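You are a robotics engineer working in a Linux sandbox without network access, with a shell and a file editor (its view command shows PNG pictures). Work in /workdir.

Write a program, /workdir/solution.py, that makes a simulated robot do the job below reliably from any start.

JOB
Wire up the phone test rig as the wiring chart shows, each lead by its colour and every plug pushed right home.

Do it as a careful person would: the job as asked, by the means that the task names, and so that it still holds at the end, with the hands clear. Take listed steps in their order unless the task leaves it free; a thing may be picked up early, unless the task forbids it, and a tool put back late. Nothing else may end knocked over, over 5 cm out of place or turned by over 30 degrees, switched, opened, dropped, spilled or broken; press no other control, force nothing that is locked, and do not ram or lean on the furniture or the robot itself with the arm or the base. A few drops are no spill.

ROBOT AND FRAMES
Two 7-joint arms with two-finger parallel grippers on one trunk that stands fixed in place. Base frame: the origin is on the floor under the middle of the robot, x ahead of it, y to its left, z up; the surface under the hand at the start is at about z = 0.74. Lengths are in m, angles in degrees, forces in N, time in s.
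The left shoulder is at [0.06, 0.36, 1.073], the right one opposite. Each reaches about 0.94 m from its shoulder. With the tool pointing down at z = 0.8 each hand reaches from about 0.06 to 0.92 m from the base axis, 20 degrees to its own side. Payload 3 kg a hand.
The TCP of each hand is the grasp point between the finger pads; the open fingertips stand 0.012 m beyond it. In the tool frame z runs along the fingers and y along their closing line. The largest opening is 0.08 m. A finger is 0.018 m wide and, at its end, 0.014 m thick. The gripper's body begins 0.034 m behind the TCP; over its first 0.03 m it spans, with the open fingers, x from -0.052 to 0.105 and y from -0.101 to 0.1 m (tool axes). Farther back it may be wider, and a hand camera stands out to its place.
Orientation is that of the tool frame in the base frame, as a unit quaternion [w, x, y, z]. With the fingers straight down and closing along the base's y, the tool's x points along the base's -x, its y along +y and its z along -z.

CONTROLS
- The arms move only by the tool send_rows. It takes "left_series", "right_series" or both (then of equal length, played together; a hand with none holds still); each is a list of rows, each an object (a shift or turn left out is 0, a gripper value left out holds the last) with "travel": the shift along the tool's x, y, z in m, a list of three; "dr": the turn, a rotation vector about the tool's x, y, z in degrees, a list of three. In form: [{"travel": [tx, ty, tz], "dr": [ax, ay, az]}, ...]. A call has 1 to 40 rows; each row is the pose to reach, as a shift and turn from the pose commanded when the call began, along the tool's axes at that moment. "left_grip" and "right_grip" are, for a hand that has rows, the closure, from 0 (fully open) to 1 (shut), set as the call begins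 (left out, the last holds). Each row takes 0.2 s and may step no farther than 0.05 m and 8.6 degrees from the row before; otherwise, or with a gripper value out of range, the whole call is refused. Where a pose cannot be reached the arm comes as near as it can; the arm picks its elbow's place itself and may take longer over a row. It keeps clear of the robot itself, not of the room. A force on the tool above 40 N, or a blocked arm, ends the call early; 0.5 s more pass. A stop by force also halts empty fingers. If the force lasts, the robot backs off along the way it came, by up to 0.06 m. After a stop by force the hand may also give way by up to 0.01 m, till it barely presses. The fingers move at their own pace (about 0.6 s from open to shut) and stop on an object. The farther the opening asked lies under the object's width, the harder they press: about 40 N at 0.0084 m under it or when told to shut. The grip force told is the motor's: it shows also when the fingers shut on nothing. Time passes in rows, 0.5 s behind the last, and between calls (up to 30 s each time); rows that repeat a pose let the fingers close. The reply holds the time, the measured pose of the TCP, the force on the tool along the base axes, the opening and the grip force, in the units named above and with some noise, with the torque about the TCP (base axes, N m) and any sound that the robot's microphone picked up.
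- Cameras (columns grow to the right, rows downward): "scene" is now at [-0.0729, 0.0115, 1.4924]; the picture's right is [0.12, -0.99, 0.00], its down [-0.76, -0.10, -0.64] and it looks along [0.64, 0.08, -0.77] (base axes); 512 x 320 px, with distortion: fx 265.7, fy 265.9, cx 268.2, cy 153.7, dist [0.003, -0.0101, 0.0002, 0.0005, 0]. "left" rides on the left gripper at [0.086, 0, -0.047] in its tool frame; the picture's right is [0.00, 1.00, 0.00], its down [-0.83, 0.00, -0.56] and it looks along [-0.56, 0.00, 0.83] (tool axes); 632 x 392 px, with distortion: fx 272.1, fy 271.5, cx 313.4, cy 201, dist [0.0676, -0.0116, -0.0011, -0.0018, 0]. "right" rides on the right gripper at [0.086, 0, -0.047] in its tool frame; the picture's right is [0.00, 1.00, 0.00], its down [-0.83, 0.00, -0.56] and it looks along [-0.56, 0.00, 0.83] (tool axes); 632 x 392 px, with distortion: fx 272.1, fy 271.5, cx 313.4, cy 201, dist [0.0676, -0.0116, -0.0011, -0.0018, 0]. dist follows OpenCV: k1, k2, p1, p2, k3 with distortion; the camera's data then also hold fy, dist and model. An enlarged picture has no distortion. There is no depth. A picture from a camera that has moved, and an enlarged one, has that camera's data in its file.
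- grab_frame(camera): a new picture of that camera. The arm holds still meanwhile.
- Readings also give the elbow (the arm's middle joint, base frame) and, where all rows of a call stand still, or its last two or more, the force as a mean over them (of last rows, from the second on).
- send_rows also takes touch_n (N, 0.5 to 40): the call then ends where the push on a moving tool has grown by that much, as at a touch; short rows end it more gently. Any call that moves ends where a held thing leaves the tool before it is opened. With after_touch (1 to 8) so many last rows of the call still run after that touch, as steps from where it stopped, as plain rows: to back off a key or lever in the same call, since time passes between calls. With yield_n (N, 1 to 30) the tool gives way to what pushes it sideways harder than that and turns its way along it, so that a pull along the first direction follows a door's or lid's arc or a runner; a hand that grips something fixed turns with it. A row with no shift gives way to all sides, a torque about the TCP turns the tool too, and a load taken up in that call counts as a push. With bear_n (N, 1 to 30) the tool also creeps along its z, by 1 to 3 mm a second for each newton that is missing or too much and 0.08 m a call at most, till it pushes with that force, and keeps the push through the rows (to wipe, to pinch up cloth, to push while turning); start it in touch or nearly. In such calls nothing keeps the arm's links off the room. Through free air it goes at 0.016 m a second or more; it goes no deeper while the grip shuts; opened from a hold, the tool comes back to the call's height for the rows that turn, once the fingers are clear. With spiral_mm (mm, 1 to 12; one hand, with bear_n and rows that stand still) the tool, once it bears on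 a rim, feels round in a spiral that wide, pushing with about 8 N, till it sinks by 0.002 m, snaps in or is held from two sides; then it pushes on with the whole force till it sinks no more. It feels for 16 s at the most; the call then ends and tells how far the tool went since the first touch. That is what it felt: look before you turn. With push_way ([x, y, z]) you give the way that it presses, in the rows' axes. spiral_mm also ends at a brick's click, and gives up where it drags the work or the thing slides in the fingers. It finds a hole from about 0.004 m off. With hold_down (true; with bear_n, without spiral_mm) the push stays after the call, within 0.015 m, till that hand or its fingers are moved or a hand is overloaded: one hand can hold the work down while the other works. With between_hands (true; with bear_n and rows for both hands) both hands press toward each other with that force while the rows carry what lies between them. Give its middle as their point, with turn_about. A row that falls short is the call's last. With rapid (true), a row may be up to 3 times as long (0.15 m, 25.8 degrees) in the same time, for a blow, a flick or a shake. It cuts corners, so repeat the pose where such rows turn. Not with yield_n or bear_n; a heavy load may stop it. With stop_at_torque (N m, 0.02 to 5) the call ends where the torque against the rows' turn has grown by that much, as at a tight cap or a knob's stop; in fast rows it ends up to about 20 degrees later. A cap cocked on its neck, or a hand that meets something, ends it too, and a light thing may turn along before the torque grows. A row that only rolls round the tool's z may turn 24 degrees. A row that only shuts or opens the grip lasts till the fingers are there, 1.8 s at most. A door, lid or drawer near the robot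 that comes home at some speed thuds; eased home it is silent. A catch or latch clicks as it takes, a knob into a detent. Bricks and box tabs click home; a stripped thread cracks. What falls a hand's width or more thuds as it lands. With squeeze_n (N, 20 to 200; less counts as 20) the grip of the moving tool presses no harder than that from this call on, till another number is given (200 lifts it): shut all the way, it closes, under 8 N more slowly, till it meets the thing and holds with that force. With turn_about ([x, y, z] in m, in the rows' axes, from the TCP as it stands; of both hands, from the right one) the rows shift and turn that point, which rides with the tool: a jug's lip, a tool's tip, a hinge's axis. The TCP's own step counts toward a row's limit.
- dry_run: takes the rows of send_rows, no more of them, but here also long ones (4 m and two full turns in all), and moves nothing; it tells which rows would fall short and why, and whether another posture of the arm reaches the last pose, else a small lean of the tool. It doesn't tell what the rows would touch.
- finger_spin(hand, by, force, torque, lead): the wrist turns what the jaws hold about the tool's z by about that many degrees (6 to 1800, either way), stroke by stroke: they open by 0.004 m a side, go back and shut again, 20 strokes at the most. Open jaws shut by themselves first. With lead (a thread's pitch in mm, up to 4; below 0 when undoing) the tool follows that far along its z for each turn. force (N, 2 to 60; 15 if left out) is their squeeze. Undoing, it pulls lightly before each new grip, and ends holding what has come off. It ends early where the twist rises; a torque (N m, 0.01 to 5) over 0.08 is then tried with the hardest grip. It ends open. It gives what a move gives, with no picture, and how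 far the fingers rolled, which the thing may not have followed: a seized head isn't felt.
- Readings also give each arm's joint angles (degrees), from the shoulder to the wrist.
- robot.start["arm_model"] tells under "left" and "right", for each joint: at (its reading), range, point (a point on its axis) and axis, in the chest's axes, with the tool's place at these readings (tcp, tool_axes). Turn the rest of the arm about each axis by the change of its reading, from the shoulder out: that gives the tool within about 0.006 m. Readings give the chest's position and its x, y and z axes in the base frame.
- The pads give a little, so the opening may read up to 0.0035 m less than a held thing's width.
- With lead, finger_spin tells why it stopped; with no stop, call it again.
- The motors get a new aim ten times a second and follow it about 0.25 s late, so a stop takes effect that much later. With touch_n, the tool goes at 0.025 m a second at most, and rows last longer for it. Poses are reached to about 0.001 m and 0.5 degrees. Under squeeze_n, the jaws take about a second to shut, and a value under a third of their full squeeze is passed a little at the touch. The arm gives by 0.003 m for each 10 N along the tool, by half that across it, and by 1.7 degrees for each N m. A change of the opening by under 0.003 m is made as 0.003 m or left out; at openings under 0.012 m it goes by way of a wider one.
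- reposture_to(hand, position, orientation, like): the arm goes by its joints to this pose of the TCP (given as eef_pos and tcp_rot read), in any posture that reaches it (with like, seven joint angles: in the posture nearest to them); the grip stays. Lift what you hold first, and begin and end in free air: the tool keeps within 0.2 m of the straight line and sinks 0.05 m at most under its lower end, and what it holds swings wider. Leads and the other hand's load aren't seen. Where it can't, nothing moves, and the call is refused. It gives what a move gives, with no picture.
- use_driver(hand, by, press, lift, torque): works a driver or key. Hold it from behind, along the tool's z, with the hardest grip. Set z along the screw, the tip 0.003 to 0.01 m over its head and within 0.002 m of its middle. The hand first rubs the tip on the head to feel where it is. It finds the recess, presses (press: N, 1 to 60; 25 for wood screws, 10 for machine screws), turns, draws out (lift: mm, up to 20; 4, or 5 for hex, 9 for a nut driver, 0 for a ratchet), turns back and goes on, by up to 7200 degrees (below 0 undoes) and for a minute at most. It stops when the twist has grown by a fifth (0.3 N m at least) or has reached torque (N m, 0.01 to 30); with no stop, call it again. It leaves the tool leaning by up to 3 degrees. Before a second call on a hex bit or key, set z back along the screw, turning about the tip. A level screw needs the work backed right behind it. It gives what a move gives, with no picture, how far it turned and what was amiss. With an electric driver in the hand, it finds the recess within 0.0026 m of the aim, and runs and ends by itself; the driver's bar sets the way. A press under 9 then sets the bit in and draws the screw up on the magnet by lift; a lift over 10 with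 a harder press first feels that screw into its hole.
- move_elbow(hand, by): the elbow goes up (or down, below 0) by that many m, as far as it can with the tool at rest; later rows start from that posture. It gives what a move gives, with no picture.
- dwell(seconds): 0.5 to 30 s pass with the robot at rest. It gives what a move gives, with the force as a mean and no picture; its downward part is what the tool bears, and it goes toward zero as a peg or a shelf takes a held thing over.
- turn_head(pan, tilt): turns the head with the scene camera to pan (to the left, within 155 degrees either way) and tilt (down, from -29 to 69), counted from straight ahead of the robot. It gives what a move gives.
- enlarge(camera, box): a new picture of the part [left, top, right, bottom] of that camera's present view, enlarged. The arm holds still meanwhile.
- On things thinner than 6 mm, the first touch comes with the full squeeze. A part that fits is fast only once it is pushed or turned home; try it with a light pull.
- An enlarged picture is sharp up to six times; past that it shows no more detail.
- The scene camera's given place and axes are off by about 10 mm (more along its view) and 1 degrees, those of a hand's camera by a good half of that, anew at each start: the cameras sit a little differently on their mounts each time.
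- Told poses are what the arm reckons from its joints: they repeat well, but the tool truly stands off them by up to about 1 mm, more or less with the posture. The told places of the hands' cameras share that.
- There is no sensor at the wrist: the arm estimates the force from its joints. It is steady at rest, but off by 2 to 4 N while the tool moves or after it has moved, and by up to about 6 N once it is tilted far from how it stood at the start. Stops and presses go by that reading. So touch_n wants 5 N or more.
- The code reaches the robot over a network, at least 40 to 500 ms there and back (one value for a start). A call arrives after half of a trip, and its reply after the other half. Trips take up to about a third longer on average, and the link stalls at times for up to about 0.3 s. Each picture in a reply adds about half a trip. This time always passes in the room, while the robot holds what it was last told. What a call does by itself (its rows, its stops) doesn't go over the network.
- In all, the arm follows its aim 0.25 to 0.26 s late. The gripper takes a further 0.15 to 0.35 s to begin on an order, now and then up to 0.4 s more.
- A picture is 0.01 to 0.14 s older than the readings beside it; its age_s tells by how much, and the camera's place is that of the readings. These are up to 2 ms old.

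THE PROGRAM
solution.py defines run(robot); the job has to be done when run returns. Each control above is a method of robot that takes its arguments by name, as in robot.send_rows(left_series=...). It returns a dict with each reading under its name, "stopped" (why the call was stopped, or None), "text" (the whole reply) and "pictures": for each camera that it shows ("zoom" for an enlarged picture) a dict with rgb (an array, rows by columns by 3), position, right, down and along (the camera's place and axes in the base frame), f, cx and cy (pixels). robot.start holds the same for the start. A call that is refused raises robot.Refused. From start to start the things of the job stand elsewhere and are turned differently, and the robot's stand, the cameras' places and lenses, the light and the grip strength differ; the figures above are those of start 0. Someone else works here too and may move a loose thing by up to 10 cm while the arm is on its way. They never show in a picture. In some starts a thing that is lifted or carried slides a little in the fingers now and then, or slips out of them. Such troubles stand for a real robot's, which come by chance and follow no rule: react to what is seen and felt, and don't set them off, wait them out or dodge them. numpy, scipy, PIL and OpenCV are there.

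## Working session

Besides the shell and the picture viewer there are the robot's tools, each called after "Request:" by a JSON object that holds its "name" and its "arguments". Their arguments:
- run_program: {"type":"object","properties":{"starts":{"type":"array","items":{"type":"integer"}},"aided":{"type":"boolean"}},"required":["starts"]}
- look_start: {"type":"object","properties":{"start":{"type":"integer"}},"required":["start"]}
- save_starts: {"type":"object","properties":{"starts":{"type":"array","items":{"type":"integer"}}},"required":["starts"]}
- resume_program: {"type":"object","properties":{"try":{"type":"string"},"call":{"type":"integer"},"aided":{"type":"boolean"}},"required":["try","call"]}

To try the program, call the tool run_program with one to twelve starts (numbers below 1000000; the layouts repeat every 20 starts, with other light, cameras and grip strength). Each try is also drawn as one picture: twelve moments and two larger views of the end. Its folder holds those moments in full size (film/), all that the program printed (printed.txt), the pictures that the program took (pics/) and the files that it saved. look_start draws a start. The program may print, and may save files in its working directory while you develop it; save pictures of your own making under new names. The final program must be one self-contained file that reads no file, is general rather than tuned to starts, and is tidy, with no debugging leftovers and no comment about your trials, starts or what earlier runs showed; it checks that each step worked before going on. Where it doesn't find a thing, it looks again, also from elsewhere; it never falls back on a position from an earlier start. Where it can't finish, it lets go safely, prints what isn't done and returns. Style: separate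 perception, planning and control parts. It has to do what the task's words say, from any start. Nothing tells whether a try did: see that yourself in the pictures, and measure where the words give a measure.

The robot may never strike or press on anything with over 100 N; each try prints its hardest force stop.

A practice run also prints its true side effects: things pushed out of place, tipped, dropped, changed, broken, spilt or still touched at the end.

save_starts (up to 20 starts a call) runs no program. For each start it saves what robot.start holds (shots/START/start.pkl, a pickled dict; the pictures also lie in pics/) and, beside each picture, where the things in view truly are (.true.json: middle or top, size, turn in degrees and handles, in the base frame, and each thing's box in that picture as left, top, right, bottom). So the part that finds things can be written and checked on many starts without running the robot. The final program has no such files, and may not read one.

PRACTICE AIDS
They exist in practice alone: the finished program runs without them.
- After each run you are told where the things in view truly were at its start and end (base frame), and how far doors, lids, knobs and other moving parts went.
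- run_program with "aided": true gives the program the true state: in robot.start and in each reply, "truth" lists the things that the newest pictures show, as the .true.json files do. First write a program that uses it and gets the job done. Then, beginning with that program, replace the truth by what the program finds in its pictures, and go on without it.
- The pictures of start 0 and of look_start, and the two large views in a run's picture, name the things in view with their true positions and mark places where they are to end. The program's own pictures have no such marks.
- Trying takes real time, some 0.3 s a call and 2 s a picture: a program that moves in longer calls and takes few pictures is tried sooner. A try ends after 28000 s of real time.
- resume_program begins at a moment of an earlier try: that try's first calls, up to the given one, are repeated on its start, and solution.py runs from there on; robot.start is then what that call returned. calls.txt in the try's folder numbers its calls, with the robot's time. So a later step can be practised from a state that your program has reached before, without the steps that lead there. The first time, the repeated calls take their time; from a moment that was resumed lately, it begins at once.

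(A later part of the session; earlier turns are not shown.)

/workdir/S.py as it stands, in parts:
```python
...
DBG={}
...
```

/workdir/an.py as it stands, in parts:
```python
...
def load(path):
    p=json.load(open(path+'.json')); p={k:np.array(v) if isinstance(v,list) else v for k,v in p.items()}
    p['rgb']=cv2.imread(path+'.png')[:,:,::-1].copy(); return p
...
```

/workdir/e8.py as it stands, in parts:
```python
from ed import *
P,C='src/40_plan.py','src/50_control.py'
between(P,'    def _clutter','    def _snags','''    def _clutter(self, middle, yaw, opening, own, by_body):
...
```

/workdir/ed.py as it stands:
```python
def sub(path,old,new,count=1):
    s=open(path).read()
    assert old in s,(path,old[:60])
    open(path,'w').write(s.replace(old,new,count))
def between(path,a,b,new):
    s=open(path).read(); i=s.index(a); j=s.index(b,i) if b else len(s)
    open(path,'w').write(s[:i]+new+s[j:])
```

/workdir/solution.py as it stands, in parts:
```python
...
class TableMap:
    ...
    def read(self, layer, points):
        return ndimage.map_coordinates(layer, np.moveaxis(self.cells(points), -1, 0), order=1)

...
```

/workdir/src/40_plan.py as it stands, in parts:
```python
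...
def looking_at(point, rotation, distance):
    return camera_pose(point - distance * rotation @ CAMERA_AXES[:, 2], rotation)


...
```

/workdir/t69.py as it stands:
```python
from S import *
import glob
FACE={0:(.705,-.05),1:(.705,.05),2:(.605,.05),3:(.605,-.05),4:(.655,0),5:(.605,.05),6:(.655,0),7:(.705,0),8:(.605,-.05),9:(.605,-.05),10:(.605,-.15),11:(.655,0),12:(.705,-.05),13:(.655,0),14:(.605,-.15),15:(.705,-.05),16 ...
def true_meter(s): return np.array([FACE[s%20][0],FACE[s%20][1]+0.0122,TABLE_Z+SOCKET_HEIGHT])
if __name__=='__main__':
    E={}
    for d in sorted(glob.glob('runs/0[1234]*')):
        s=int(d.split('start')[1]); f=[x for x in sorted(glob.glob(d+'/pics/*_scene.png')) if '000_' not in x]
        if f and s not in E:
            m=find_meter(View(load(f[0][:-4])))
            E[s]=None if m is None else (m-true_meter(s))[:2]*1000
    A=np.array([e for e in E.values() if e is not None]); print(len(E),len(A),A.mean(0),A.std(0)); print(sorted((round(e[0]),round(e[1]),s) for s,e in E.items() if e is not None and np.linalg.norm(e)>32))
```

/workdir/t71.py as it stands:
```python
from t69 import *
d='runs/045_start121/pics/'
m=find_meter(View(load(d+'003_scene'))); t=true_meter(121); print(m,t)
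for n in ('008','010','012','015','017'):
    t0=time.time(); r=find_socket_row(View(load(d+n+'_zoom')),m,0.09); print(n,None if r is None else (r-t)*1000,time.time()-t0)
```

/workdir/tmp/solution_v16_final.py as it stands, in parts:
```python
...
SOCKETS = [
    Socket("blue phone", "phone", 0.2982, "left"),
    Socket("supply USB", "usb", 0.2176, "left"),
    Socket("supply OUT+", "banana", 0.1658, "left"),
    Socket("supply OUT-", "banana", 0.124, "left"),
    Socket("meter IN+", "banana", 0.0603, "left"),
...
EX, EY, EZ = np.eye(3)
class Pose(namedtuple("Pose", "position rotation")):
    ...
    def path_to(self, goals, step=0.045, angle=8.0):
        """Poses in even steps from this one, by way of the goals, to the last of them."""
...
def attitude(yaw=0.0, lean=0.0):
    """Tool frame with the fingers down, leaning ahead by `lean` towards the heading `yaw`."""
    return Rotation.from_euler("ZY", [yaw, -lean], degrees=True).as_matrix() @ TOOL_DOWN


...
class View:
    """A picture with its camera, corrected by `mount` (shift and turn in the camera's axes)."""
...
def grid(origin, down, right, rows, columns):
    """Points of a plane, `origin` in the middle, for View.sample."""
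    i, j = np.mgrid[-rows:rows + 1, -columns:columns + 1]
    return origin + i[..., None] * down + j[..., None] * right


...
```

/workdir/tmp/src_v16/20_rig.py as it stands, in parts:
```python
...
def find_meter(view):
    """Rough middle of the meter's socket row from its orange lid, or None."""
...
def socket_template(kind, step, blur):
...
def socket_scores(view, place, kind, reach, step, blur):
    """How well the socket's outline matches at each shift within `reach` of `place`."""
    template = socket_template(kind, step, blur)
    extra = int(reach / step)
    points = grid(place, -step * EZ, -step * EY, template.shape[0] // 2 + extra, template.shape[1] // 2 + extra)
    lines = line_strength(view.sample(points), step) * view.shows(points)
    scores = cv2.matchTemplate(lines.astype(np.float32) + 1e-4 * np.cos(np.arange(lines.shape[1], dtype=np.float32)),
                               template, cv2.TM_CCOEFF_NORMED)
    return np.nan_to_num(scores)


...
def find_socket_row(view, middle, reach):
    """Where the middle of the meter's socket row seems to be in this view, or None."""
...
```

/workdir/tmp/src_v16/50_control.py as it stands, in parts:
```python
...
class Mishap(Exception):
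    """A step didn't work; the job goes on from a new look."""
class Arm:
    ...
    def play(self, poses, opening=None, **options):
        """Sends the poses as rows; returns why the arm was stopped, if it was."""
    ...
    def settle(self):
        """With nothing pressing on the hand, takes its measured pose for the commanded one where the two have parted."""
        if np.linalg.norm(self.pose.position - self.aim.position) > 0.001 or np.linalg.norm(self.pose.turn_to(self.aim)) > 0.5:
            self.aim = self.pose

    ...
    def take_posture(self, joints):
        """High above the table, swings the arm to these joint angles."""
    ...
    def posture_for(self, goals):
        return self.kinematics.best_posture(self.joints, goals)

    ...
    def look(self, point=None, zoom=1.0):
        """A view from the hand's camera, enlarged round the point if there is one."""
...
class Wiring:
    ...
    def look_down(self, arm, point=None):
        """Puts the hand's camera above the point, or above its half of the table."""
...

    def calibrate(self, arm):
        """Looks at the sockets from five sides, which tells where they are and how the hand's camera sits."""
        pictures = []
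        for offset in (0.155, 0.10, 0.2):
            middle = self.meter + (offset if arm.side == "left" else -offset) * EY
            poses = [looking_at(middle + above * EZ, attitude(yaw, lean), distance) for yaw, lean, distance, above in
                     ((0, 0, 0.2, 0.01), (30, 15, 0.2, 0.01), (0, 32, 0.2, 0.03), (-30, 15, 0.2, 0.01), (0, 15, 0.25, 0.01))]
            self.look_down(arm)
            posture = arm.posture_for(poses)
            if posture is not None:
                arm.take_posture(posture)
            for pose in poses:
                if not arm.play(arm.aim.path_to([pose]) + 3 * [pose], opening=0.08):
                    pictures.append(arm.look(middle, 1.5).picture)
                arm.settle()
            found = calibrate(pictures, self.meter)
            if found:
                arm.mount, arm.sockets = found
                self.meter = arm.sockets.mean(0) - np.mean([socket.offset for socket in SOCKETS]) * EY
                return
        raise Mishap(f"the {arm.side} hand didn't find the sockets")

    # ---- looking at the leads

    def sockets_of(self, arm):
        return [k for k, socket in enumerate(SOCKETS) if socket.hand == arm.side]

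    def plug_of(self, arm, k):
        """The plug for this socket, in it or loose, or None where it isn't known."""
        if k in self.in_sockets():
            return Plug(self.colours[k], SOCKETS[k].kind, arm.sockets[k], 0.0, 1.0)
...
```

View /workdir/tmp/b.png

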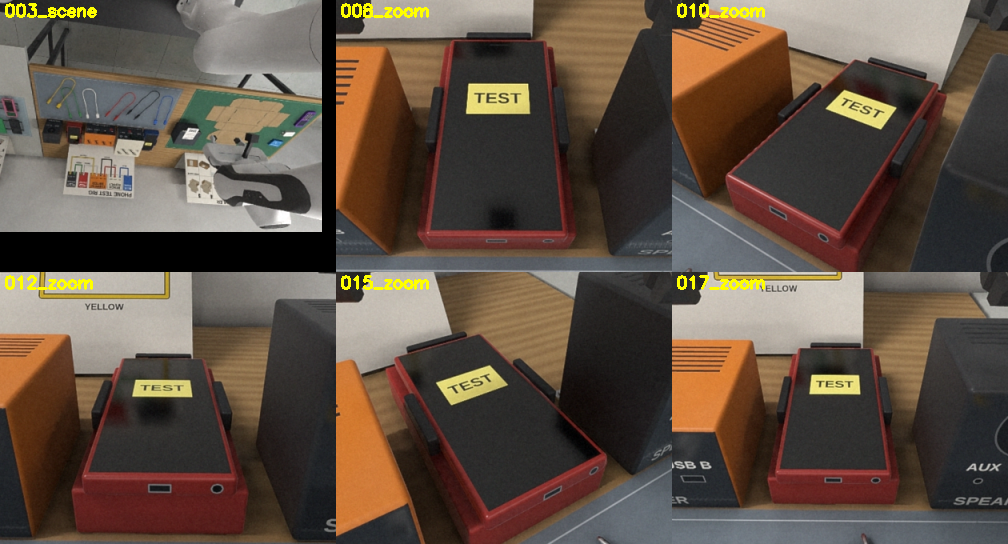

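```bash
cd /workdir && cat > e9.py <<'E'
from ed import *
sub('src/20_rig.py','''    """How well the socket's outline matches at each shift within `reach` of `place`."""
    template = socket_template(kind, step, blur)
    extra = int(reach / step)
    points = grid(place, -step * EZ, -step * EY, template.shape[0] // 2 + extra, template.shape[1] // 2 + extra)
''','''    """How well the socket's outline matches at each shift within `reach` of `place`, whose height is nearly known."""
    template = socket_template(kind, step, blur)
    rows, columns = int(min(reach, 0.024) / step), int(reach / step)
    points = grid(place, -step * EZ, -step * EY, template.shape[0] // 2 + rows, template.shape[1] // 2 + columns)
''')
between('src/50_control.py','    def calibrate(self, arm):','    # ---- looking at the leads','''    def socket_pictures(self, arm, middle):
        """Pictures of the sockets round this point from five sides, the last from farthest off."""
        poses = [looking_at(middle + above * EZ, attitude(yaw, lean), distance) for yaw, lean, distance, above in
                 ((0, 0, 0.2, 0.01), (30, 15, 0.2, 0.01), (0, 32, 0.2, 0.03), (-30, 15, 0.2, 0.01), (0, 15, 0.25, 0.01))]
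        self.look_down(arm)
        posture, pictures = arm.posture_for(poses), []
        if posture is not None:
            arm.take_posture(posture)
        for pose in poses:
            if not arm.play(arm.aim.path_to([pose]) + 3 * [pose], opening=0.08):
                pictures.append(arm.look(middle, 1.5).picture)
            arm.settle()
        return pictures

    def calibrate(self, arm):
        """Finds where the sockets are and how the hand's camera sits. Where that fails, aims anew and looks again."""
        pictures = []
        for offset in (0.155, 0.10, 0.2, 0.05):
            latest = self.socket_pictures(arm, self.meter + (offset if arm.side == "left" else -offset) * EY)
            pictures = latest + pictures
            found = calibrate(pictures, self.meter)
            if found:
                arm.mount, arm.sockets = found
                self.meter = arm.sockets.mean(0) - np.mean([socket.offset for socket in SOCKETS]) * EY
                return
            row = find_socket_row(View(latest[-1]), self.meter, 0.11) if latest else None
            if row is not None:
                self.meter = np.r_[row[:2], self.meter[2]]
        raise Mishap(f"the {arm.side} hand didn't find the sockets")

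''')
E
python3 e9.py; python3 t71.py; cat > t72.py <<'E'
from t69 import *
import sys
for d in sorted(glob.glob('runs/04[15]*')):
    s=int(d.split('start')[1]); t=true_meter(s)
    sc=[x for x in sorted(glob.glob(d+'/pics/*_scene.png')) if '000_' not in x][0]
    m=find_meter(View(load(sc[:-4])))
    z=[load(x[:-4]) for x in sorted(glob.glob(d+'/pics/*_zoom.png'))[1:6]]
    t0=time.time(); DBG.clear(); r=calibrate(z,m); t1=time.time()-t0
    row=find_socket_row(View(z[-1]),m,0.11)
    print(s,np.round((m-t)[:2]*1000),r is not None,DBG.get('cal',{}).get('n'),round(DBG.get('cal',{}).get('med',0),2),round(t1),None if row is None else np.round((row-t)*1000),flush=True)
E
timeout 550 python3 t72.py
```

```text
[0.76   0.064  0.7755] [0.705  0.0622 0.7755]
008 [142.       0.688    2.0263] 9.46782374382019
010 [-8.     -6.6778 -6.2771] 14.769731998443604
012 [-8.     -2.7015 -8.8288] 10.356565713882446
015 [-11.       3.3779  -5.0155] 9.653358459472656
017 [-11.      -2.7477  -6.402 ] 12.192068099975586
100 [-11. -28.] True 29 0.13 9 [ 11.  -1. -16.]
101 [-10.   9.] True 30 0.23 8 [-6.  4.  5.]
102 [28. -1.] True 26 0.22 8 [-4.  5.  0.]
103 [16. -6.] True 28 0.22 7 [-7. -4.  1.]
104 [-6. -7.] True 31 0.19 5 [ 10.  -4. -11.]
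105 [-24.   9.] True 33 0.22 7 [ 1. -1. -1.]
106 [-11.   1.] True 30 0.22 8 [-1. -6.  2.]
107 [14. 14.] True 29 0.2 7 [-6. -5.  1.]
108 [ 14. -16.] True 27 0.17 7 [-6. -1. -1.]
109 [-17. -16.] True 29 0.25 7 [8. 5. 7.]
120 [-10.   8.] True 30 0.24 8 [-6.  1.  1.]
121 [55.  2.] False None 0 7 [-13.  -2.  -4.]
122 [35. -2.] True 28 0.24 7 [  6.  -4. -12.]
123 [24. 19.] True 29 0.17 7 [-5. -1. -4.]
124 [ 8. -0.] True 31 0.35 7 [9. 1. 3.]
125 [29.  4.] True 26 0.24 6 [ 6. -1. -4.]
126 [-4.  1.] True 30 0.26 7 [-9. -4.  9.]
127 [ 7. -0.] True 30 0.2 7 [-4. -2.  7.]
128 [4. 2.] True 32 0.3 7 [-1.  2.  3.]
129 [35. -7.] True 26 0.23 6 [-6.  1. -2.]
```

```bash
cd /workdir && ls runs/045_start124; cat runs/045_start124/printed.txt; sed -n 112,128p runs/045_start124/calls.txt | cut -c1-200; for f in runs/0[34][0-9]_*/out.txt; do case $f in *04[678]*) continue;; esac; grep -H -B1 -A1 "stopped=[^N]" $f | grep -v "touch" | grep -B1 -A1 "stopped=[^N]" | cut -c1-220; done | head -60
```

```text
calls.txt
film
film.png
pics
printed.txt
solution.py
Going on from a new look: the fingers didn't close on the yellow lead alone.
Going on from a new look: the fingers didn't close on the green lead alone.
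Going on from a new look: the green plug sits badly in the fingers.
All twelve plugs are home.
112 214.0 s enlarge
113 214.3 s enlarge
114 219.3 s send_rows
115 219.4 s enlarge
116 219.5 s grab_frame
117 221.2 s send_rows
118 221.3 s enlarge
119 221.4 s grab_frame
120 224.9 s send_rows
121 228.3 s send_rows
122 229.3 s send_rows
123 233.5 s send_rows
124 235.5 s send_rows
125 244.3 s send_rows
126 246.5 s send_rows
127 246.6 s grab_frame
128 248.0 s enlarge
runs/030_start16/out.txt-46s c28 p15 close d=[-0.9079 -0.7432  0.    ] yaw=0.3323 q=0.9089 was=0.8925
runs/030_start16/out.txt:54s c31 p15   >> stopped=stopped in row 1 (right hand): the force on the tool passed its limit at 40 N (the readings are from after the stop); the commanded pose is now the measured one heard=Non
runs/030_start16/out.txt-54s c31 p15 gripped gap=0.0021 force=[-0.4 -0.8  1.6] err=[-0.1992  0.0388  0.5735]
runs/032_start12/out.txt-378s c169 p81 gripped gap=0.0147 force=[-3.  -0.2  2.3] err=[1.3 2.  2.3]
runs/032_start12/out.txt:385s c170 p81   >> stopped=stopped in row 15 (right hand): the force on the tool changed by as much as was asked; the commanded pose now lies on the row's line, as far along as the tool got heard
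runs/032_start12/out.txt-399s c176 p83 plug colour=white q={'usb': 0.38, 'phone': 0.58} at=[ 0.7102 -0.1364] yaw=9.175 coarse=0.7405
runs/032_start16/out.txt-96s c51 p26 hover d=[-0.6585 -0.0677  0.    ] yaw=0.9046 q=0.7784
runs/032_start16/out.txt:99s c52 p26   >> stopped=stopped in row 8 (right hand): the force on the tool changed by as much as was asked; the commanded pose now lies on the row's line, as far along as the tool got heard=No
runs/032_start16/out.txt-102s c54 p26 gripped gap=0.0098 force=[ 0.5  0.  -2.1] err=[-0.3  0.9  3.3]
--
runs/032_start16/out.txt-241s c133 p61 gripped gap=0.015 force=[-1.6  0.9  1.6] err=[0.3 1.5 0.2]
runs/032_start16/out.txt:250s c134 p61   >> stopped=stopped in row 33 (right hand): the force on the tool changed by as much as was asked; the commanded pose now lies on the row's line, as far along as the tool got heard
runs/032_start16/out.txt-264s c140 p63 plug colour=white q={'phone': 0.79, 'usb': 0.44} at=[ 0.4923 -0.0281] yaw=147.7 coarse=0.7673
runs/033_start110/out.txt-444s c271 p83 push at=[ 3.9 -0.6  0.6] push=0.3 f=[-0.3 -1.1 -0.3] heard=None
runs/033_start110/out.txt:452s c273 p83   >> stopped=stopped in row 13 (right hand): the force on the tool changed by as much as was asked; the commanded pose now lies on the row's line, as far along as the tool got hear
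runs/033_start110/out.txt-454s c274 p83 MISHAP what=the white plug didn't find the red phone socket
runs/033_start150/out.txt-314s c178 p79 hold shift=[ 6.9  0.6 -5.4] q=0.4357 up=-3.673 pitch=5.25 edge=0.7181
runs/033_start150/out.txt:326s c179 p79   >> stopped=stopped in row 18 (right hand): the force on the tool changed by as much as was asked; the commanded pose now lies on the row's line, as far along as the tool got hear
runs/033_start150/out.txt-328s c180 p79 MISHAP what=the yellow plug sits badly in the fingers
--
runs/033_start150/out.txt-1073s c593 p215 socket score=0.6334 shift=[ 0.      0.3463 -0.2037]
runs/033_start150/out.txt:1078s c596 p215   >> stopped=stopped in row 8 (right hand): the force on the tool passed its limit at 40 N (the readings are from after the stop); the commanded pose is now the measured one hear
runs/033_start150/out.txt-1078s c596 p215 probe at=[-16.5   1.4  -0.1] push=-23.2 heard=None
--
runs/033_start150/out.txt-1081s c599 p216 socket score=0.6406 shift=[ 0.      0.2689 -0.3956]
runs/033_start150/out.txt:1086s c602 p216   >> stopped=stopped in row 7 (right hand): the force on the tool passed its limit at 44 N (the readings are from after the stop); the commanded pose is now the measured one hear
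runs/033_start150/out.txt-1086s c602 p216 probe at=[-17.8   1.9   3.1] push=-28.8 heard=None
--
runs/033_start150/out.txt-1115s c622 p221 STEP k=7 shift=[ 0.5126 -0.1784  0.7553] grasp=((11.225), (12.0), (0.047), (0.004), (0.025), (104.6)) entry=[0. 0. 0.] draw=0.026 bl=set() at=[ 0.5785 -0.1984  0.7445]
runs/033_start150/out.txt:1131s c629 p221   >> stopped=stopped in row 8 (right hand): the force on the tool changed by as much as was asked; the commanded pose now lies on the row's line, as far along as the tool got hea
runs/033_start150/out.txt-1134s c631 p221 gripped gap=0 force=[-0.6  0.5  5.8] err=[ 0.3 -0.8  3.4]
--
runs/033_start150/out.txt-1182s c654 p231 STEP k=7 shift=[ 0.4257 -0.2466  0.7537] grasp=((64.434), (0.0), (0.077), (0.004), (0.039), (143.515)) entry=[-0.0028  0.0028  0.    ] draw=0.026 bl=set() at=[ 0.534  -0.1738  0.
runs/033_start150/out.txt:1196s c660 p231   >> stopped=stopped in row 8 (right hand): the force on the tool changed by as much as was asked; the commanded pose now lies on the row's line, as far along as the tool got hea
runs/033_start150/out.txt-1200s c662 p231 gripped gap=0 force=[-0.5 -0.5  0.9] err=[1.1 0.9 3.8]
--
runs/033_start150/out.txt-1308s c727 p257 gripped gap=0.0045 force=[-2.7  1.7  4.5] err=[-0.5354 -0.2756  0.5735]
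runs/033_start150/out.txt:1313s c728 p257   >> stopped=stopped in row 8 (right hand): the force on the tool changed by as much as was asked; the commanded pose now lies on the row's line, as far along as the tool got hea
runs/033_start150/out.txt-1313s c728 p257 short at=[ 0.5135 -0.2146  0.7803] goal=[ 0.4847 -0.2059  0.7553] turn=[-0.0421  0.5159  0.6958] joints=[-53.4  50.7  61.5 137.7 -95.2  41.   81. ] f=[ 5.4 -0.5  0.4]
--
runs/033_start150/out.txt-2153s c1230 p382 gripped gap=0.0019 force=[-1.8 -0.3  4.9] err=[0.2551 0.4368 0.6   ]
runs/033_start150/out.txt:2160s c1231 p382   >> stopped=stopped in row 10 (right hand): the force on the tool changed by as much as was asked; the commanded pose now lies on the row's line, as far along as the tool got h
runs/033_start150/out.txt-2160s c1231 p382 short at=[ 0.4888 -0.1957  0.7658] goal=[ 0.4768 -0.1947  0.7537] turn=[ 0.      0.1146 -0.573 ] joints=[-49.9  53.6  61.2 135.8 -79.1  45.8  72.4] f=[ 4.7 -0.3 -0.1]
--
runs/033_start150/out.txt-2183s c1242 p387 STEP k=8 shift=[ 0.5088 -0.2409  0.7537] grasp=((-13.048), (0.0), (0.051), (0.004), (0.013), (44.6)) entry=[0.004 0.    0.   ] draw=0.026 bl=set() at=[ 0.5676 -0.2609  0.744 ]
runs/033_start150/out.txt:2196s c1248 p387   >> stopped=stopped in row 8 (right hand): the force on the tool changed by as much as was asked; the commanded pose now lies on the row's line, as far along as the tool got he
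runs/033_start150/out.txt-2199s c1250 p387 gripped gap=0 force=[-3.2  1.6  2.7] err=[ 0.5 -0.1  4.2]
runs/033_start70/out.txt-819s c500 p141 gripped gap=0.0019 force=[-2.1 -0.1  2.7] err=[ 0.9 -1.3  0.9]
runs/033_start70/out.txt:824s c501 p141   >> stopped=stopped in row 9 (left hand): the force on the tool changed by as much as was asked; the commanded pose now lies on the row's line, as far along as the tool got heard=
runs/033_start70/out.txt-824s c501 p141 short at=[ 0.4563 -0.1272  0.7821] goal=[ 0.4332 -0.1312  0.7553] turn=[-0.5196  0.1508  0.5603] joints=[ 69.9  40.2 -17.6 110.2  -1.5  29.1  85.5] f=[ 0.8 -3.2 -0.4]
--
runs/033_start70/out.txt-954s c578 p168 gripped gap=0.0038 force=[-4.3 -2.1  0.4] err=[-1.0039 -0.4024  0.4735]
runs/033_start70/out.txt:960s c579 p168   >> stopped=stopped in row 9 (right hand): the force on the tool changed by as much as was asked; the commanded pose now lies on the row's line, as far along as the tool got heard
runs/033_start70/out.txt-960s c579 p168 short at=[ 0.4984 -0.2077  0.7783] goal=[ 0.475  -0.2059  0.7553] turn=[-0.1738  0.7436 -0.5577] joints=[-52.3  49.1  61.  139.6 -96.4  40.1  85.5] f=[ 3.4 -1.6 -0.3]
runs/033_start90/out.txt-595s c292 p90 push at=[ 3.4 -0.   0.9] push=0.6 f=[-0.6 -0.8  1.4] heard=None
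runs/033_start90/out.txt:603s c294 p90   >> stopped=stopped in row 11 (right hand): the force on the tool changed by as much as was asked; the commanded pose now lies on the row's line, as far along as the tool got heard
runs/033_start90/out.txt-605s c295 p90 MISHAP what=the white plug didn't find the red phone socket
--
runs/033_start90/out.txt-1082s c524 p160 STEP k=8 shift=[ 0.4187 -0.173   0.7537] grasp=((-76.988), (0.0), (0.083), (0.004), (0.013), (74.798)) entry=None draw=0.008 bl=set() at=[ 0.522  -0.2695  0.744 ]
runs/033_start90/out.txt:1094s c527 p160   >> stopped=stopped in row 2 (right hand): the force on the tool passed its limit at 40 N (the readings are from after the stop); the commanded pose is now the measured one heard
```

```bash
cd /workdir && cat exp6.py; cat runs/046_start124/printed.txt | head -40; cat res.py; cat mkres.py
```

```text
import pickle as _p
def run(robot):
    st={'arm_model':{'left': {'at': [2.42, -22.08, 3.48, 134.6, 1.27, 67.46, 5.23], 'range': [[-164.0, 164.0], [-99.0, 99.0], [-164.0, 164.0], [6.0, 174.0], [-164.0, 164.0], [-33.0, 179.0], [-209.0, 119.0]], 'point': [[0.06, 0.36, 0.0], [0.06, 0.36, 0.0], [-0.0587, 0.365, 0.2928], [0.0173, 0.3568, 0.3238], [0.4019, 0.3204, 0.2527], [0.4019, 0.3204, 0.2527], [0.4895, 0.3127, 0.1457]], 'axis': [[0.0, 0.0, -1.0], [0.0423, 0.9991, 0.0], [0.3756, -0.0159, -0.9266], [0.0985, 0.9949, 0.0229], [-0.9199, 0.0822, 0.3835], [0.09, 0.9959, 0.0023], [0.0, -0.0023, 1.0]], 'slides': [False, False, False, False, False, False, False], 'tcp': [0.4895, 0.3129, 0.0457], 'tool_axes': [[-1.0, -0.0012, 0.0], [-0.0012, 1.0, 0.0023], [0.0, 0.0023, -1.0]]}, 'right': {'at': [16.97, 1.87, 4.33, 115.58, -0.17, 62.42, 21.5], 'range': [[-164.0, 164.0], [-99.0, 99.0], [-164.0, 164.0], [6.0, 174.0], [-164.0, 164.0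], [-33.0, 179.0], [-209.0, 119.0]], 'point': [[0.06, -0.36, 0.0], [0.06, -0.36, 0.0], [0.0699, -0.357, 0.3158], [0.1467, -0.327, 0.3131], [0.4995, -0.1892, 0.2094], [0.4995, -0.1892, 0.2094], [0.5817, -0.1571, 0.1026]], 'axis': [[0.0, 0.0, 1.0], [-0.2919, 0.9565, 0.0], [0.0312, 0.0095, 0.9995], [-0.3632, 0.9317, 0.0025], [0.8265, 0.3234, -0.4609], [-0.3644, 0.9312, -0.0001], [0.0024, 0.0008, -1.0]], 'slides': [False, False, False, False, False, False, False], 'tcp': [0.582, -0.157, 0.0026], 'tool_axes': [[-1.0, 0.0022, -0.0024], [0.0022, 1.0, 0.0008], [0.0024, 0.0008, -1.0]]}},**robot.start}
    robot.start=st
    arm=Arm(robot,'right')
    arm.look()
    arm.climb()
    arm.look()
    DEBUG('free',at=arm.pose.position,f=arm.force,s=arm.sounds)
    arm.carry(Pose(np.array([0.45,-0.3,1.05]),attitude()))
    DEBUG('free',at=arm.pose.position,f=arm.force,s=arm.sounds)
[0.499, -0.3178, 0.7522] 0.0125
shut 0.0018 41.6 [-0.4, 0.9, 4.1] [0.4989, -0.3178, 0.7522] None
open 0.0128 0.1 [0.3, 0.4, -0.3] [0.4987, -0.3182, 0.7524] stopped in row 1 (right hand): the force on the tool passed its limit at 40 N (the readings are from after the stop); the commanded pose is now the measured one

import pickle,base64,zlib
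def run(robot):
    st,cal,ins=pickle.loads(zlib.decompress(base64.b64decode(b'eJzt1Xt0VdWdAOAkEETEt7aoOMXWOikVTHhE8HVSmXpaIvgaH6NiCMklNzQvk4vEBz6qgNjbWvXgqy6tWjviq6tWrbW0B7SKLdoiKNVqLSITo9YKraLtaJ1z783FKIpda1ZnzR/f90fYz7P3/u39454/cNER25bkzY0qstt0Zdo7OlKN0dTswEyqOxOd9EJZSUmmuTV10IjK0ZVDWlIzM3Wp1My6jvaug0acUjl6fNX4qv2TrjGV1cm/VaMrx1eNnVYYlmnoqOtszyTDRiVTK/PDKivH5Efly33jGtrbMvUNmbqZ7Z0NqfxHC939x2TaO0+f/XGdM5vbmlKddU31HflNTvhAa99XN29+VntzW2ZEfVtTSyp3gqqxo5MdjaqqHJ3sb/zoscnuxo4dnT9KruHAfPHA0dV9S6VaZrTPKWxjwpiJuU2MHXdgbvDYiRMmThvS2dyU/lB8xowbl3w/CdD4vqNXV44rDnw/Qn0BGtU/QoWoFcd+QpT6PvgxYSr0bhGnDzRvDlRVX/uHIlU9enwuUFWjk/NUj64uBKoyt9ekYfyEXBirxry/WL9IHVg9MX+aseMmFkI1ccy0IQ3pVFdmRBKm5kxze1vxkeQOv7mQROHAMROLQ+u789s45f3Y5Mbkjrd/IX4feFr7949B0jpt2pB0qr5xREd92/4jMs0tuaAfmNvz+NzoKHntyRuPwpI+2aH9X3o0LaoIg7Vn3/33h1unhcGv6s/Z63fH7BkGG1Z95s/rv3VJqm9033XmR8dHz5iyauPid8JgerGwofDpzWuksrts+f7zk4sjtiykstv1y4dPHLzjh/IjCoN7znohvGu3s7M7b5Ek/U6/8xapkl+qZuTMvHDpvmPzwprdi4XpNxcKwcZrcq4Na47MPpZ4PKypKrSksv1yqBDSeye8Pm7NjTPCYM344JzXLkuHwab69W+l3v1GKrv9B3Kp7waWr/t6zY/PD+OVA454blrDxUlMk8GX/O6BzcP7X0FQvIJ4iyso3k4qu+tHZNcnhnVo/2z7xNE7fTj7+t3CLlumYNL7k0LAir1b3sOefYss3e+xvhjv2XczNdO/W+gKNhVbpuzRdyEVm99QvxQthOpHP/jxyzv+tTOM15wwcNgVmSXJ9IbPXLJt2fOp7A4fzNTC6x5Zve7V4ZNGvV8INo68pvLn27+WXPL76Zobm//85rgXh2+OTr5780e2SJGPjm1xXCrZ3QezuhCe4cWofLV44sEdzQ2Z2Z3JlnK/cuVdDam2VL44ePO5sp9qm93acebo5C10pka3zm7JNNd3dtafGWWH1nWmkgfSlemc3ZCJroiy5fmRUXabtsbCkCui2pJ50aTSGdGC6Nioora0dsC8KD0mW96YObMjlZtSNnNCtPDiQu+AbOkh0dSpUye/l8j/qS3JRDMWThq2+vm1212x+O745MaD/3DUNxcEHb++eNXza98KoqQ7W56/tShdlR6XWy1d3X+tw5LZhcMuDYa/uq56z6Wvx8V45WcPbGyf07aVyW8/2Hjb9H/vjZ/e8Mbk/5h/f3xn8/OnX/Kt9XFh6fqW9ramrcy+aPujfhCl1geFWfcEha/0FmaXzozCmo7v5P9/yJY1dOdqDxVrZya1hur8U02ClKt1XF+oDWxs7vqo45YX1qz427mzlmSuSAelU3KrXxSPmpQ7+MjgncUbV02ZURN84Pjlre2NqZYoO6izvrG5PimU1zel6rpyyfapBV8sGzo5O6CzacaWq02pKZ1SUlY7YEGUPjhbNqOq/yWe81GXeHjJ+duUAAAAAAAAAAAAAAAAAAAAAAAAAAAAAAAAAAAAAAAAAAAAAAAAAAAAAAAAAAAAAAAAAAAAAAAAAAAAAAAAAAAAAAAAAAAAAAAAAAAAAAAAAAAAAAAAAAAAAAAAAAAAAAAAAAAAAAAAAAAAAAAAAAAAAAAAAAAAAAAAAAAAAAAAAAAAAAAAAAAAAAAAAAAAAAAAAAAAAAAAAAAAAAAAAAAAAAAAAAAAAAAAAAAAAAAAAAAAAAAAAAAAAAAAAAAAAAAAAAAAAAAAAAAAAAAAAAAAAAAAAAAAAAAAAAAAAAAAAAAAAAAAAAAAAAAAAAAAAAAAAAAAAAAAAAAAAAAAAAAAAAAAAAAAAAAAAAAAAAAAAAAAAAAAAAAAAAAAAAAAAAAAAAAAAAAAAAAAAAAAAAAAAAAAAAAAAAAAAAAAAAAAAAAAAAAAAAAAAAAAAAAAAAAAAAAAAAAAAAAAAAAAAAAAAAAAAAAAAAAAAAAAAAAAAAAAAAAAAAAAAAAAAAAAAAAAAAAAAAAAAAAAAAAAAAAAA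AAAAAAAAAAAAAAAAAAAAAAAAAAAAAAAAAAAAAAAAAAAAAAAAAAAAAAAAAAAAAAAAAAAAAAAAAAAAAAAAAAAAAAAAAAAAAAAAAAAAACwdYt+XVooRJloxuxseWdzUzoTzY0qsoM72ruaM83tbVG6Kj2utmRelK5eEB0bVdSW1g5IKoctnDTsrUF1Vx+5+3PBbRtXTZmx08o43uG6sTfdszHIfaz4rY+fvWv9Q6u/mGqOCxvYENSPOb5y5OJJcX72wMb2OVtbembeK8Ha63a+5WfLmoLCVtb1LV3f0t7W9IkbT0ZvyhWOD74Sz917QtMr+aXTJ4U1p5dek7g2W9bQHYU1XVfmF0tqZya15hH5/WbLZuZqHW8XagMbm7s+6rDlhRUrTrp1/OMHT/1h334XxAe03Vy6pPzY+PIV5yWLT4uLF1LYf2t7Y6olyg7qrG9srk8K5fVNqbquKAweGH7H4Kr9Xk7P3GKlKReXTukuqx2wIEq3Ljy85sTt/k/fEQAAAAAAAAAAAAAAAAAAAAAAAAAAAAAAAAAAAAAAAAAAAAAAAAAAAAAAAAAAAAAAAAAAAAAAAAAAAAAAAAAAAAAAAAAAAAAAAAAAAAAAAAAAAAAAAAAAAAAAAAAAAAAAAAAAAAAAAAAAAAAAAAAAAAAAAAAAAAAAAAAAAAAAAAAAAAAAAAAAAAAAAAAAAAAAAAAAAAAAAAAAAAAAAAAAAAAAAAAAAAAAAAAAAAAAAAAAAAAAAAAAAAAAAAAAAAAAAAAAAAAAAAAAAAAAAAAAAAAAAAAAAAAAAAAAAAAAAAAAAAAAAAAAAAAAAAAAAAAAAAAAAAAAAAAAAAAAAAAAAAAAAAAAAAAAAAAAAAAAAAAAAAAAAAAAAAAAAAAAAAAAAAAAAAAAAAAAAAAAAAAAAAAAAAAAAAAAAAAAAAAAAAAAAAAAAAAAAAAAAAAAAAAAAAAAAAAAAAAAAAAAAAAAAAAAAAAAAAAAAAAAAAAAAAAAAAAAAAAAAAAAAAAAAAAAAAAAAAAAAAAAAAAAAAAAAAAAAAAAAAAAAAAAAAAAAAAAAAAAAAAAAAAAAAAAAAAAAAAAAAAAAAAAAAAAAAAAAAAAAAAAAAAAAAAAAAAAAAAAAAAAAAAAAAAAAAAAAAAAAAAAAAAAAAAAAAAAAAAAAAAAAAAAAAAAAAAAAAAAAAAAAAAAAAAAAAAAAAAAAAAAAAAAAAAAAAAAAAAAAAAAAAAAAAAAAAAAAAAAAAAAAAAAAAAAAAAAAAAAAAAAAAAAAAAAAAAAAAAAAAAAAAAAAAAAAAAAAAAAAAAAAAAAAAAAAAAAAAAAAAAAAAAAAAAAAAAAAAAAAAAAAAAAAAAAAAAAAAAAAAAAAAAAAAAAAAAAAAAAAAAAAAAAAAAAAAAAAAAAAAAAAAAAAAAAAAAAAAAAAAAAAAAAAAAAAAAAAAAAAAAAAAAAAAAAAAAAAAAAwD/DosdLC4UoE82YnR3YkpqZieZGFdnBHe1dzZnm9rYoXZUeV1syL0pXL4iOjSpqS2sHJJXDFk4a9uxfz521JPNsMPyc+jHHV/4q+Mu3jsvse9XGIPetbHlnc1M6s5XZl6847yvx3NagsP6GINo0qO7qI48vzB7Y2D5na0tPa33473ef/Upwx51P151xVFvc9NRLs7646YW+petb2tuatjK7OPqdxRtXTZlxdNz3tTg3O31SWHN66TWJa7NlDd1RWNN15cycpHZmUmsekd9vtmxmrtbxdqE2sLG566MOW15YseKkW8c/fvDUHwZrr9v5lp8tWxAf0HZz6ZLyY+NCEKbFxfso7L+1vTHVEmUHddY3NtcnhfL6plRdVxQGS+4YXLXfy2emZ26x0pSLS6d0l9UOWBClWxceXnPidv+nzwgAAAAAAAAAAAAAAAAAAAAAAAAAAAAAAAAAAAAAAAAAAAAAAAAAAAAAAAAAAAAAAAAAAAAAAAAAAAAAAAAAAAAAAAAAAAAAAAAAAAAAAAAAAAAAAAAAAAAAAAAAAAAAAAAAAAAAAAAAAAAAAAAAAAAAAAAAAAAAAAAAAAAAAAAAAAAAAAAAAAAAAAAAAAAAAAAAAAAAAAAAAAAAAAAAAAAAAAAAAAAAAAAAAAAAAAAAAAAAAAAAAAAAAAAAAAAAAAAAAAAAAAAAAAAAAAAAAAAAAAAAAAAAAAAAAAAAAAAAAAAAAAAAAAAAAAAAAAAAAAAAAAAAAAAAAAAAAAAAAAAAAAAAAAAAAAAAAAAAAAAAAAAAAAAAAAAAAAAAAAAAAAAAAAAAAAAAAAAAAAAAAAAAAAAAAAAAAAAAAAAAAAAAAAAAAAAAAAAAAAAAAAAAAAAAAAAAAAAAAAAAAAAAAAAAAAAAAAAAAAAAAAAAAAAAAAAAAAAAAAAAAAAAA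AAAAAAAAAAAAAAAAAAAAAAAAAAAAAAAAAAAAAAAAAAAAAAAAAAAAAAAAAAAAAAAAAAAAAAAAAAAAAAAAAAAAAAAAAAAAAAAAAAAAAAAAAAAAAAAAAAAAAAAAAAAAAAAAAAAAAAAAAAAAAAAAAAAAAAAAAAAAAAAAAAAAAAAAAAAAAAAAAAAAAAAAAAAAAAAAAAAAAAAAAAAAAAAAAAAAAAAAAAAAAAAAAAAAAAAAAAAAAAAAAAAAAAAAAAAAAAAAAAAAAAAAAAAAAAAAAAAAAAAAAAAAAAAAAAAAAAAAAAAAAAAAAAAAAAAAAAAAAAAAAAAAAAAAAAAAAAAAAAAAAAAAAAAAAAAAAAAAAAAAAAAAAAAAAAAAAAAAAAAAAAAAAAAAAAAAAAAAAAAAAAAAAAAAAAAAAAAAAAAAAAAAAAAAAAAAAAAAAAAAAAAAAAAAAAAAOCfYdEJQwqFKBPNmD07u219Z2tda3tjqiWaG1Wkb07+ZMvqM9G0qCKsGdlx82+HHHp6uHTfQ/OlsGb3sXlhzfSbLj214s2HwmDjq/P+5f5j/hjWHPmt3c56IbwrrKnKDe34Xipb3lnf1pTKfSr3taWN5+cXDmv6Cql860lL+1r7CqmPH1szrKSvNfWJY5fWFFtnTu/XOmtEX+u0vi8ku+xob27LFHcZ3HX/MbkThUHuEMlJwmLkUv9Id/fIayp/vv1rSffvjtnj19vUhcHql3f8a2f45UL3vRNeH7fmxhlhsKbq7e9+e9TaMHjyyXf/ct+Xbyp0P3vTdXOu/doxYfD4b257/PoL14fB8mU/u2Xn69b+Q91r557Q8sZn9gmDX502PjjntcvC4J5dypeU3tyWHHJgfXdzV/GMxS2/X4g39D/E40cM+f6RB1wYBq/v93L3k+++8aEzPtxz7ZP7H3JDGH9v0bDcccP49fPHtT68ZmKh+8nDDj/5Tw0jwuBPJw+/Y3DVv4bBt6/86dXL13093x2/nD23Yt/tusNg5elD71708roweKH11L/d8UxvYfbq3MiaJL5/OuPReyaetFMYj6xe9+rwSaMK3XX7jJpTdenDYVwzY8qqjYvfCYPizlPZQV0tzY2p/CkXFqSyAzINHVEhOmff/feHW6e9H534yn856oy6p+9KZbfNtLe31NV3pzZHqBiPMJhVWH3zyoVtbG7dPK5vP4UzFndZbH0/vqnZ6c5cnv02/573ePPBJIs2hUv3W35XkjxfCWv2zKXQbmcn+XVjmGsKg025PHvw0rBmSj69dgtrKgqFVPqZ/9+ZlV734ZyKt55TH90dTy8G8bfnfvu9q/bNJI9k9UP1u9YcVZj9o8UjK48fUx/Ga3LD/vul5AX+/oA9b/j5nEL3c4Orklf8VBg/8cX8rDB49Nlv3HH60B/9Q91rHwl2S5IojH+TS+IJr4fBfXVP33n7DSckx3v1Y9Mp6J9O8ZIkKUfNGZOk04rLD/rC8rM+dLxf7r3bi0tWn5K8x6dyaX1RMu606/cafG1Zofux+IennHjY7Unr/rec1d3y2TC+6rDbq8/a8bLCBl/5zi0vHvfWb8LgkU3REV0XPB3Ga1efPG/BFc8XZq/47Mr/mv6lhcnsvpyOP/COG4qxO2HDoG/e/8Dyfg81/Ua/PEpvKkQjn5Izwnhl30Hjhcn/ce2rRqTSb384c+LWufFXzltxeRj3LVLYULF1c+YUl/7EDc2ePTv341Te2dyUzkTpqvS42pJ5Ubp6QXRsVFFbWjsoqRycLZs5IVp4caFtQDqYOnXq5PcS+T+1Jclv3sJJlYfsftovzrhxVvyH++45cX71IUH1ng923HJqNv7cey+sPXXE2fEbq355xEFHdwXPXPqz0Xv957A491O55XpDawfMj2Z9vrSkZOHhI5K/Pxoxf8JNZ/cEvzh47e2nXrUyOO+mW07584reYE7JJcdPPa8nGDbsJwtv+P0jweSd0lMf+3VvsPf8O+ffdkFPsNfdy7536CFLg7lLXmm9cWVvcMrnP7fb5Rf2BL86+ZJbd3343qD7y2+9s9eq3uCM02p3OXN+T1AybN/3fvrMouDWr77zwqlP9gZXNew6ZdzFPcF9zz7z1JIdL4uHNW8YdO9TvcGbL130g30u6QlOXT5yfXXlXXH79tV7j/ttb3DZBYcc9sY3eoJXWv+4e/b4n8RHX7tD3fVP9wZ7Hl5ZUvLtnmD37pfaLh/8aHzQAbsuevDZ3uDn2+xz9YTLeoK1t90+YtkZK+LpF7bV3vtcb7Dhms5Fo6KeYM15962/e90T8U0HXLlD6R96g20e3aP701f2BPd//tjFqy9/Mn7jC8e1zl3bG+SiOD/KDmxJzfzfXd/J+8/74QlNTfH395j+hc5Zx8S7T7z4iScmTguGNP5p/b07HRsvOe1vK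zdGRwV7N9zeueLkC7Z6fQduvr4byic/0v31nuCZX1x46P6LVwbDPv3m2e8m1/HeV8+Z1Z5cx5dGltx5WOny4Du7PP9WmFzHWXd97bXtL+oJ/u0Xgx99rm5pMO7aPaYNX90b3HrjojXfTNqHnzfs9WOG3hf8+4rLli1P2h/a496Hjp7XE0xefOoe9266Mvi3A/+y8bHk+iY/uu3Qh5P2Z6LD5yz4r0vj/zzy+8vSyfV9rnT9OUck1/3jc3c48YEb74xf2uHNMZ9a0xsc98hfX1yatF/91dN+M2WHn8S/TJdVP5C0l079/Q0rF/QEf0x9t/Yv65fH81+cdMx+ybUe+um6mz6bPI8fX9347j7HrYj/vMtV46Kk/YQB2YNfTtqXbtrluBdXPhHX77Do6Ouf6Q0O+MOMZc0Le4Kbr7vr0wMveDJedsc78yf/rnh9s5MsrS1JwldWO6B2YG157aDabWoH125bO6R2u9SCaPT/ALtT0+A=')))
    robot.start={**st,**robot.start,'pictures':st['pictures']}
    w=Wiring(robot); w.colours='blue blue red black red black white yellow white green green yellow'.split()
    w.mates=[next(n for n,o in enumerate(w.colours) if o==c and n!=k) for k,c in enumerate(w.colours)]
    for side,a in w.arms.items(): a.mount,a.sockets=cal[side]; a.kinematics=Kinematics(st,side)
    w.meter=a.sockets.mean(0)-np.mean([s.offset for s in SOCKETS])*EY; w.plugged=set(ins)
    w.tries+=1; w.study_scene=lambda:None; w.calibrate=lambda a:None
    globals()['MOST_STEPS']=6
    w.run(); print('open',set(range(12))-w.plugged)
# mkres.py RUN PIC : writes res.py, which goes on from the state at that picture; prints the call to resume at
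from S import *
import sys,base64,re
run,p=sys.argv[1],int(sys.argv[2]); L=getlog(run); G=[list.__getitem__(L,i) for i in range(len(L))]
st=pickle.load(open(f'shots/{run.split("start")[1]}/start.pkl','rb'))
st['pictures']={k:{**v,'rgb':np.zeros(v['rgb'].shape,bool)} for k,v in st['pictures'].items()}; st.pop('truth',None)
cal={l['cam']:(l['mount'],l['sockets']) for l in G if l.get('sockets') is not None}
ins=next(G[i]['ins'] for i in range(p,0,-1) if G[i].get('ins') is not None)
import zlib
open('res.py','w').write(f'''
import pickle,base64,zlib
def run(robot):
    st,cal,ins=pickle.loads(zlib.decompress(base64.b64decode({base64.b64encode(zlib.compress(pickle.dumps((st,cal,ins))))!r})))
    robot.start={{**st,**robot.start,'pictures':st['pictures']}}
    w=Wiring(robot); w.colours='blue blue red black red black white yellow white green green yellow'.split()
    w.mates=[next(n for n,o in enumerate(w.colours) if o==c and n!=k) for k,c in enumerate(w.colours)]
    for side,a in w.arms.items(): a.mount,a.sockets=cal[side]; a.kinematics=Kinematics(st,side)
    w.meter=a.sockets.mean(0)-np.mean([s.offset for s in SOCKETS])*EY; w.plugged=set(ins)
    w.tries+=1; w.study_scene=lambda:None; w.calibrate=lambda a:None
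    globals()['MOST_STEPS']={sys.argv[3] if len(sys.argv)>3 else 12}
    w.run(); print('open',set(range(12))-w.plugged)
''')
print([l[:60] for l in open(f'runs/{run}/calls.txt') if re.search('grab_frame|enlarge',l)][p],ins)
```

```bash
cd /workdir && python3 - <<'E'
import glob,re
n=0; g=0; cab=0
for f in sorted(glob.glob('runs/0[234][0-9]_*/out.txt')):
    if re.search('04[678]_',f): continue
    L=open(f).read().split('\n'); n+=1
    for i,l in enumerate(L):
        if ' gripped ' in l:
            g+=1; cab+= float(re.search('gap=(\S+)',l)[1])<0.006
        m=re.search(r'row (\d+).*passed its limit at (\d+) N',l)
        if m: print(f[5:-8],l.split()[1],'row',m[1],m[2],'N |',' '.join(L[i-1].split()[1:5])[:40],'|',' '.join(L[i+1].split()[1:8])[:60])
print(n,g,cab)
E
tail -c 1500 runs/047_start124/solution.py; cut -c1-150 runs/047_start124/printed.txt | head -30
```

```text
020_start29 c238 row 3 40 N | c234 p79 STEP k=7 | c238 p79 gripped gap=0.0018 force=[ 0.2 -0.7
028_start150 c651 row 1 40 N | c648 p232 STEP k=8 | c651 p232 gripped gap=0.0032 force=[-3.2 0.1 0.5]
030_start16 c31 row 1 40 N | c28 p15 close d=[-0.9079 | c31 p15 gripped gap=0.0021 force=[-0.4 -0.8 1.6]
033_start150 c596 row 8 40 N | c593 p215 socket score=0.6334 | c596 p215 probe at=[-16.5 1.4 -0.1] push=-23.2
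033_start150 c602 row 7 44 N | c599 p216 socket score=0.6406 | c602 p216 probe at=[-17.8 1.9 3.1] push=-28.8
033_start90 c527 row 2 40 N | c524 p160 STEP k=8 | c527 p160 gripped gap=0 force=[-0.4 1.9 -0.9]
033_start90 c556 row 1 40 N | c552 p172 STEP k=8 | c556 p172 gripped gap=0 force=[ 0.9 0.5
033_start90 c604 row 1 67 N | c603 p193 gripped gap=0 | c604 p193 MISHAP what=the fingers didn't close
033_start90 c618 row 1 40 N | c615 p200 STEP k=8 | c618 p200 gripped gap=0 force=[ 1.9 0.1
033_start90 c753 row 1 41 N | c752 p264 gripped gap=0 | c753 p264 MISHAP what=the fingers didn't close
039_start150 c172 row 7 41 N | c169 p64 socket score=0.6396 | c172 p64 probe at=[-17.8 1. -0.3] push=-22.6
039_start150 c178 row 8 42 N | c175 p65 socket score=0.6684 | c178 p65 probe at=[-16.1 0.1 -0.2] push=-12.1
039_start30 c238 row 4 40 N | c235 p85 socket score=0.6417 | c238 p85 probe at=[-21. 1.4 1.1] push=-25.2
039_start30 c244 row 8 41 N | c241 p86 socket score=0.7358 | c244 p86 probe at=[-16.2 0.4 0.1] push=-8.5
039_start90 c241 row 6 44 N | c238 p85 socket score=0.6445 | c241 p85 probe at=[-19.3 0.1 0.2] push=-23.6
039_start90 c253 row 7 42 N | c250 p86 probe at=[-13.5 | c253 p86 probe at=[-13.3 1. -0.4] push=-15
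040_start44 c82 row 1 40 N | c79 p45 STEP k=11 | c82 p45 gripped gap=0.0015 force=[1. 0.8 1.2]
042_start9 c325 row 1 40 N | c323 p110 hover d=[0.1292 | c325 p110 gripped gap=0.0141 force=[ 0.9 -1.
97 1368 235
def run(robot):
    z0=robot.start['right_eef_pos'][2]; S={'z':z0}
    def go(n=3,z=None,**k):
        dz=0.0 if z is None else S['z']-z
        r=robot.send_rows(right_series=[{'travel':[0,0,dz*min(1,(i+1)/3)]} for i in range(n)],**k); S['z']=r['right_eef_pos'][2]
        s=r['stopped']; return f"{r['right_finger_gap']*1000:.1f}/{r['right_finger_force']:.0f}N"+('' if not s else '!'+s.split('limit at')[-1][:4])
    OPEN=1-0.013/0.08
    for name,h,k in (('full',0,dict(right_grip=1,squeeze_n=200)),('sq20',0,dict(right_grip=1,squeeze_n=20)),('2mm',0,dict(right_grip=1-0.002/0.08,squeeze_n=200)),('full+0.7',0.0007,dict(right_grip=1,squeeze_n=200)),('full',0,dict(right_grip=1,squeeze_n=200))):
        out=[]
        for i in range(7):
            go(z=z0+h); a=go(6,**k); b=go(3,right_grip=OPEN); out.append(a+(' open'+b[b.index('!'):] if '!' in b else ''))
        print(name,S['z'],' | '.join(out))
        robot.enlarge(camera='right',box=[230,250,400,355])
full 0.7522 1.8/42N | 1.5/41N | 1.3/42N | 1.8/42N | 1.8/42N | 2.0/42N open! 40  | 2.0/42N
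sq20 0.7522 2.6/21N | 2.6/21N | 2.6/22N | 2.6/21N | 2.6/21N | 2.6/22N | 2.4/22N
2mm 0.7522 3.1/8N | 2.0/42N!stop | 2.0/42N!stop | 3.1/8N!stop | 3.3/6N!stop | 3.3/6N!stop | 2.0/42N!stop
full+0.7 0.7529 2.0/42N | 2.0/42N | 2.0/42N | 2.0/42N | 2.0/42N | 2.0/42N | 2.0/42N
full 0.7524 2.0/41N | 2.0/42N | 2.0/42N open! 40  | 2.0/42N | 2.0/42N | 2.0/42N | 2.0/42N<stdin>:8: SyntaxWarning: invalid escape sequence '\S'
```

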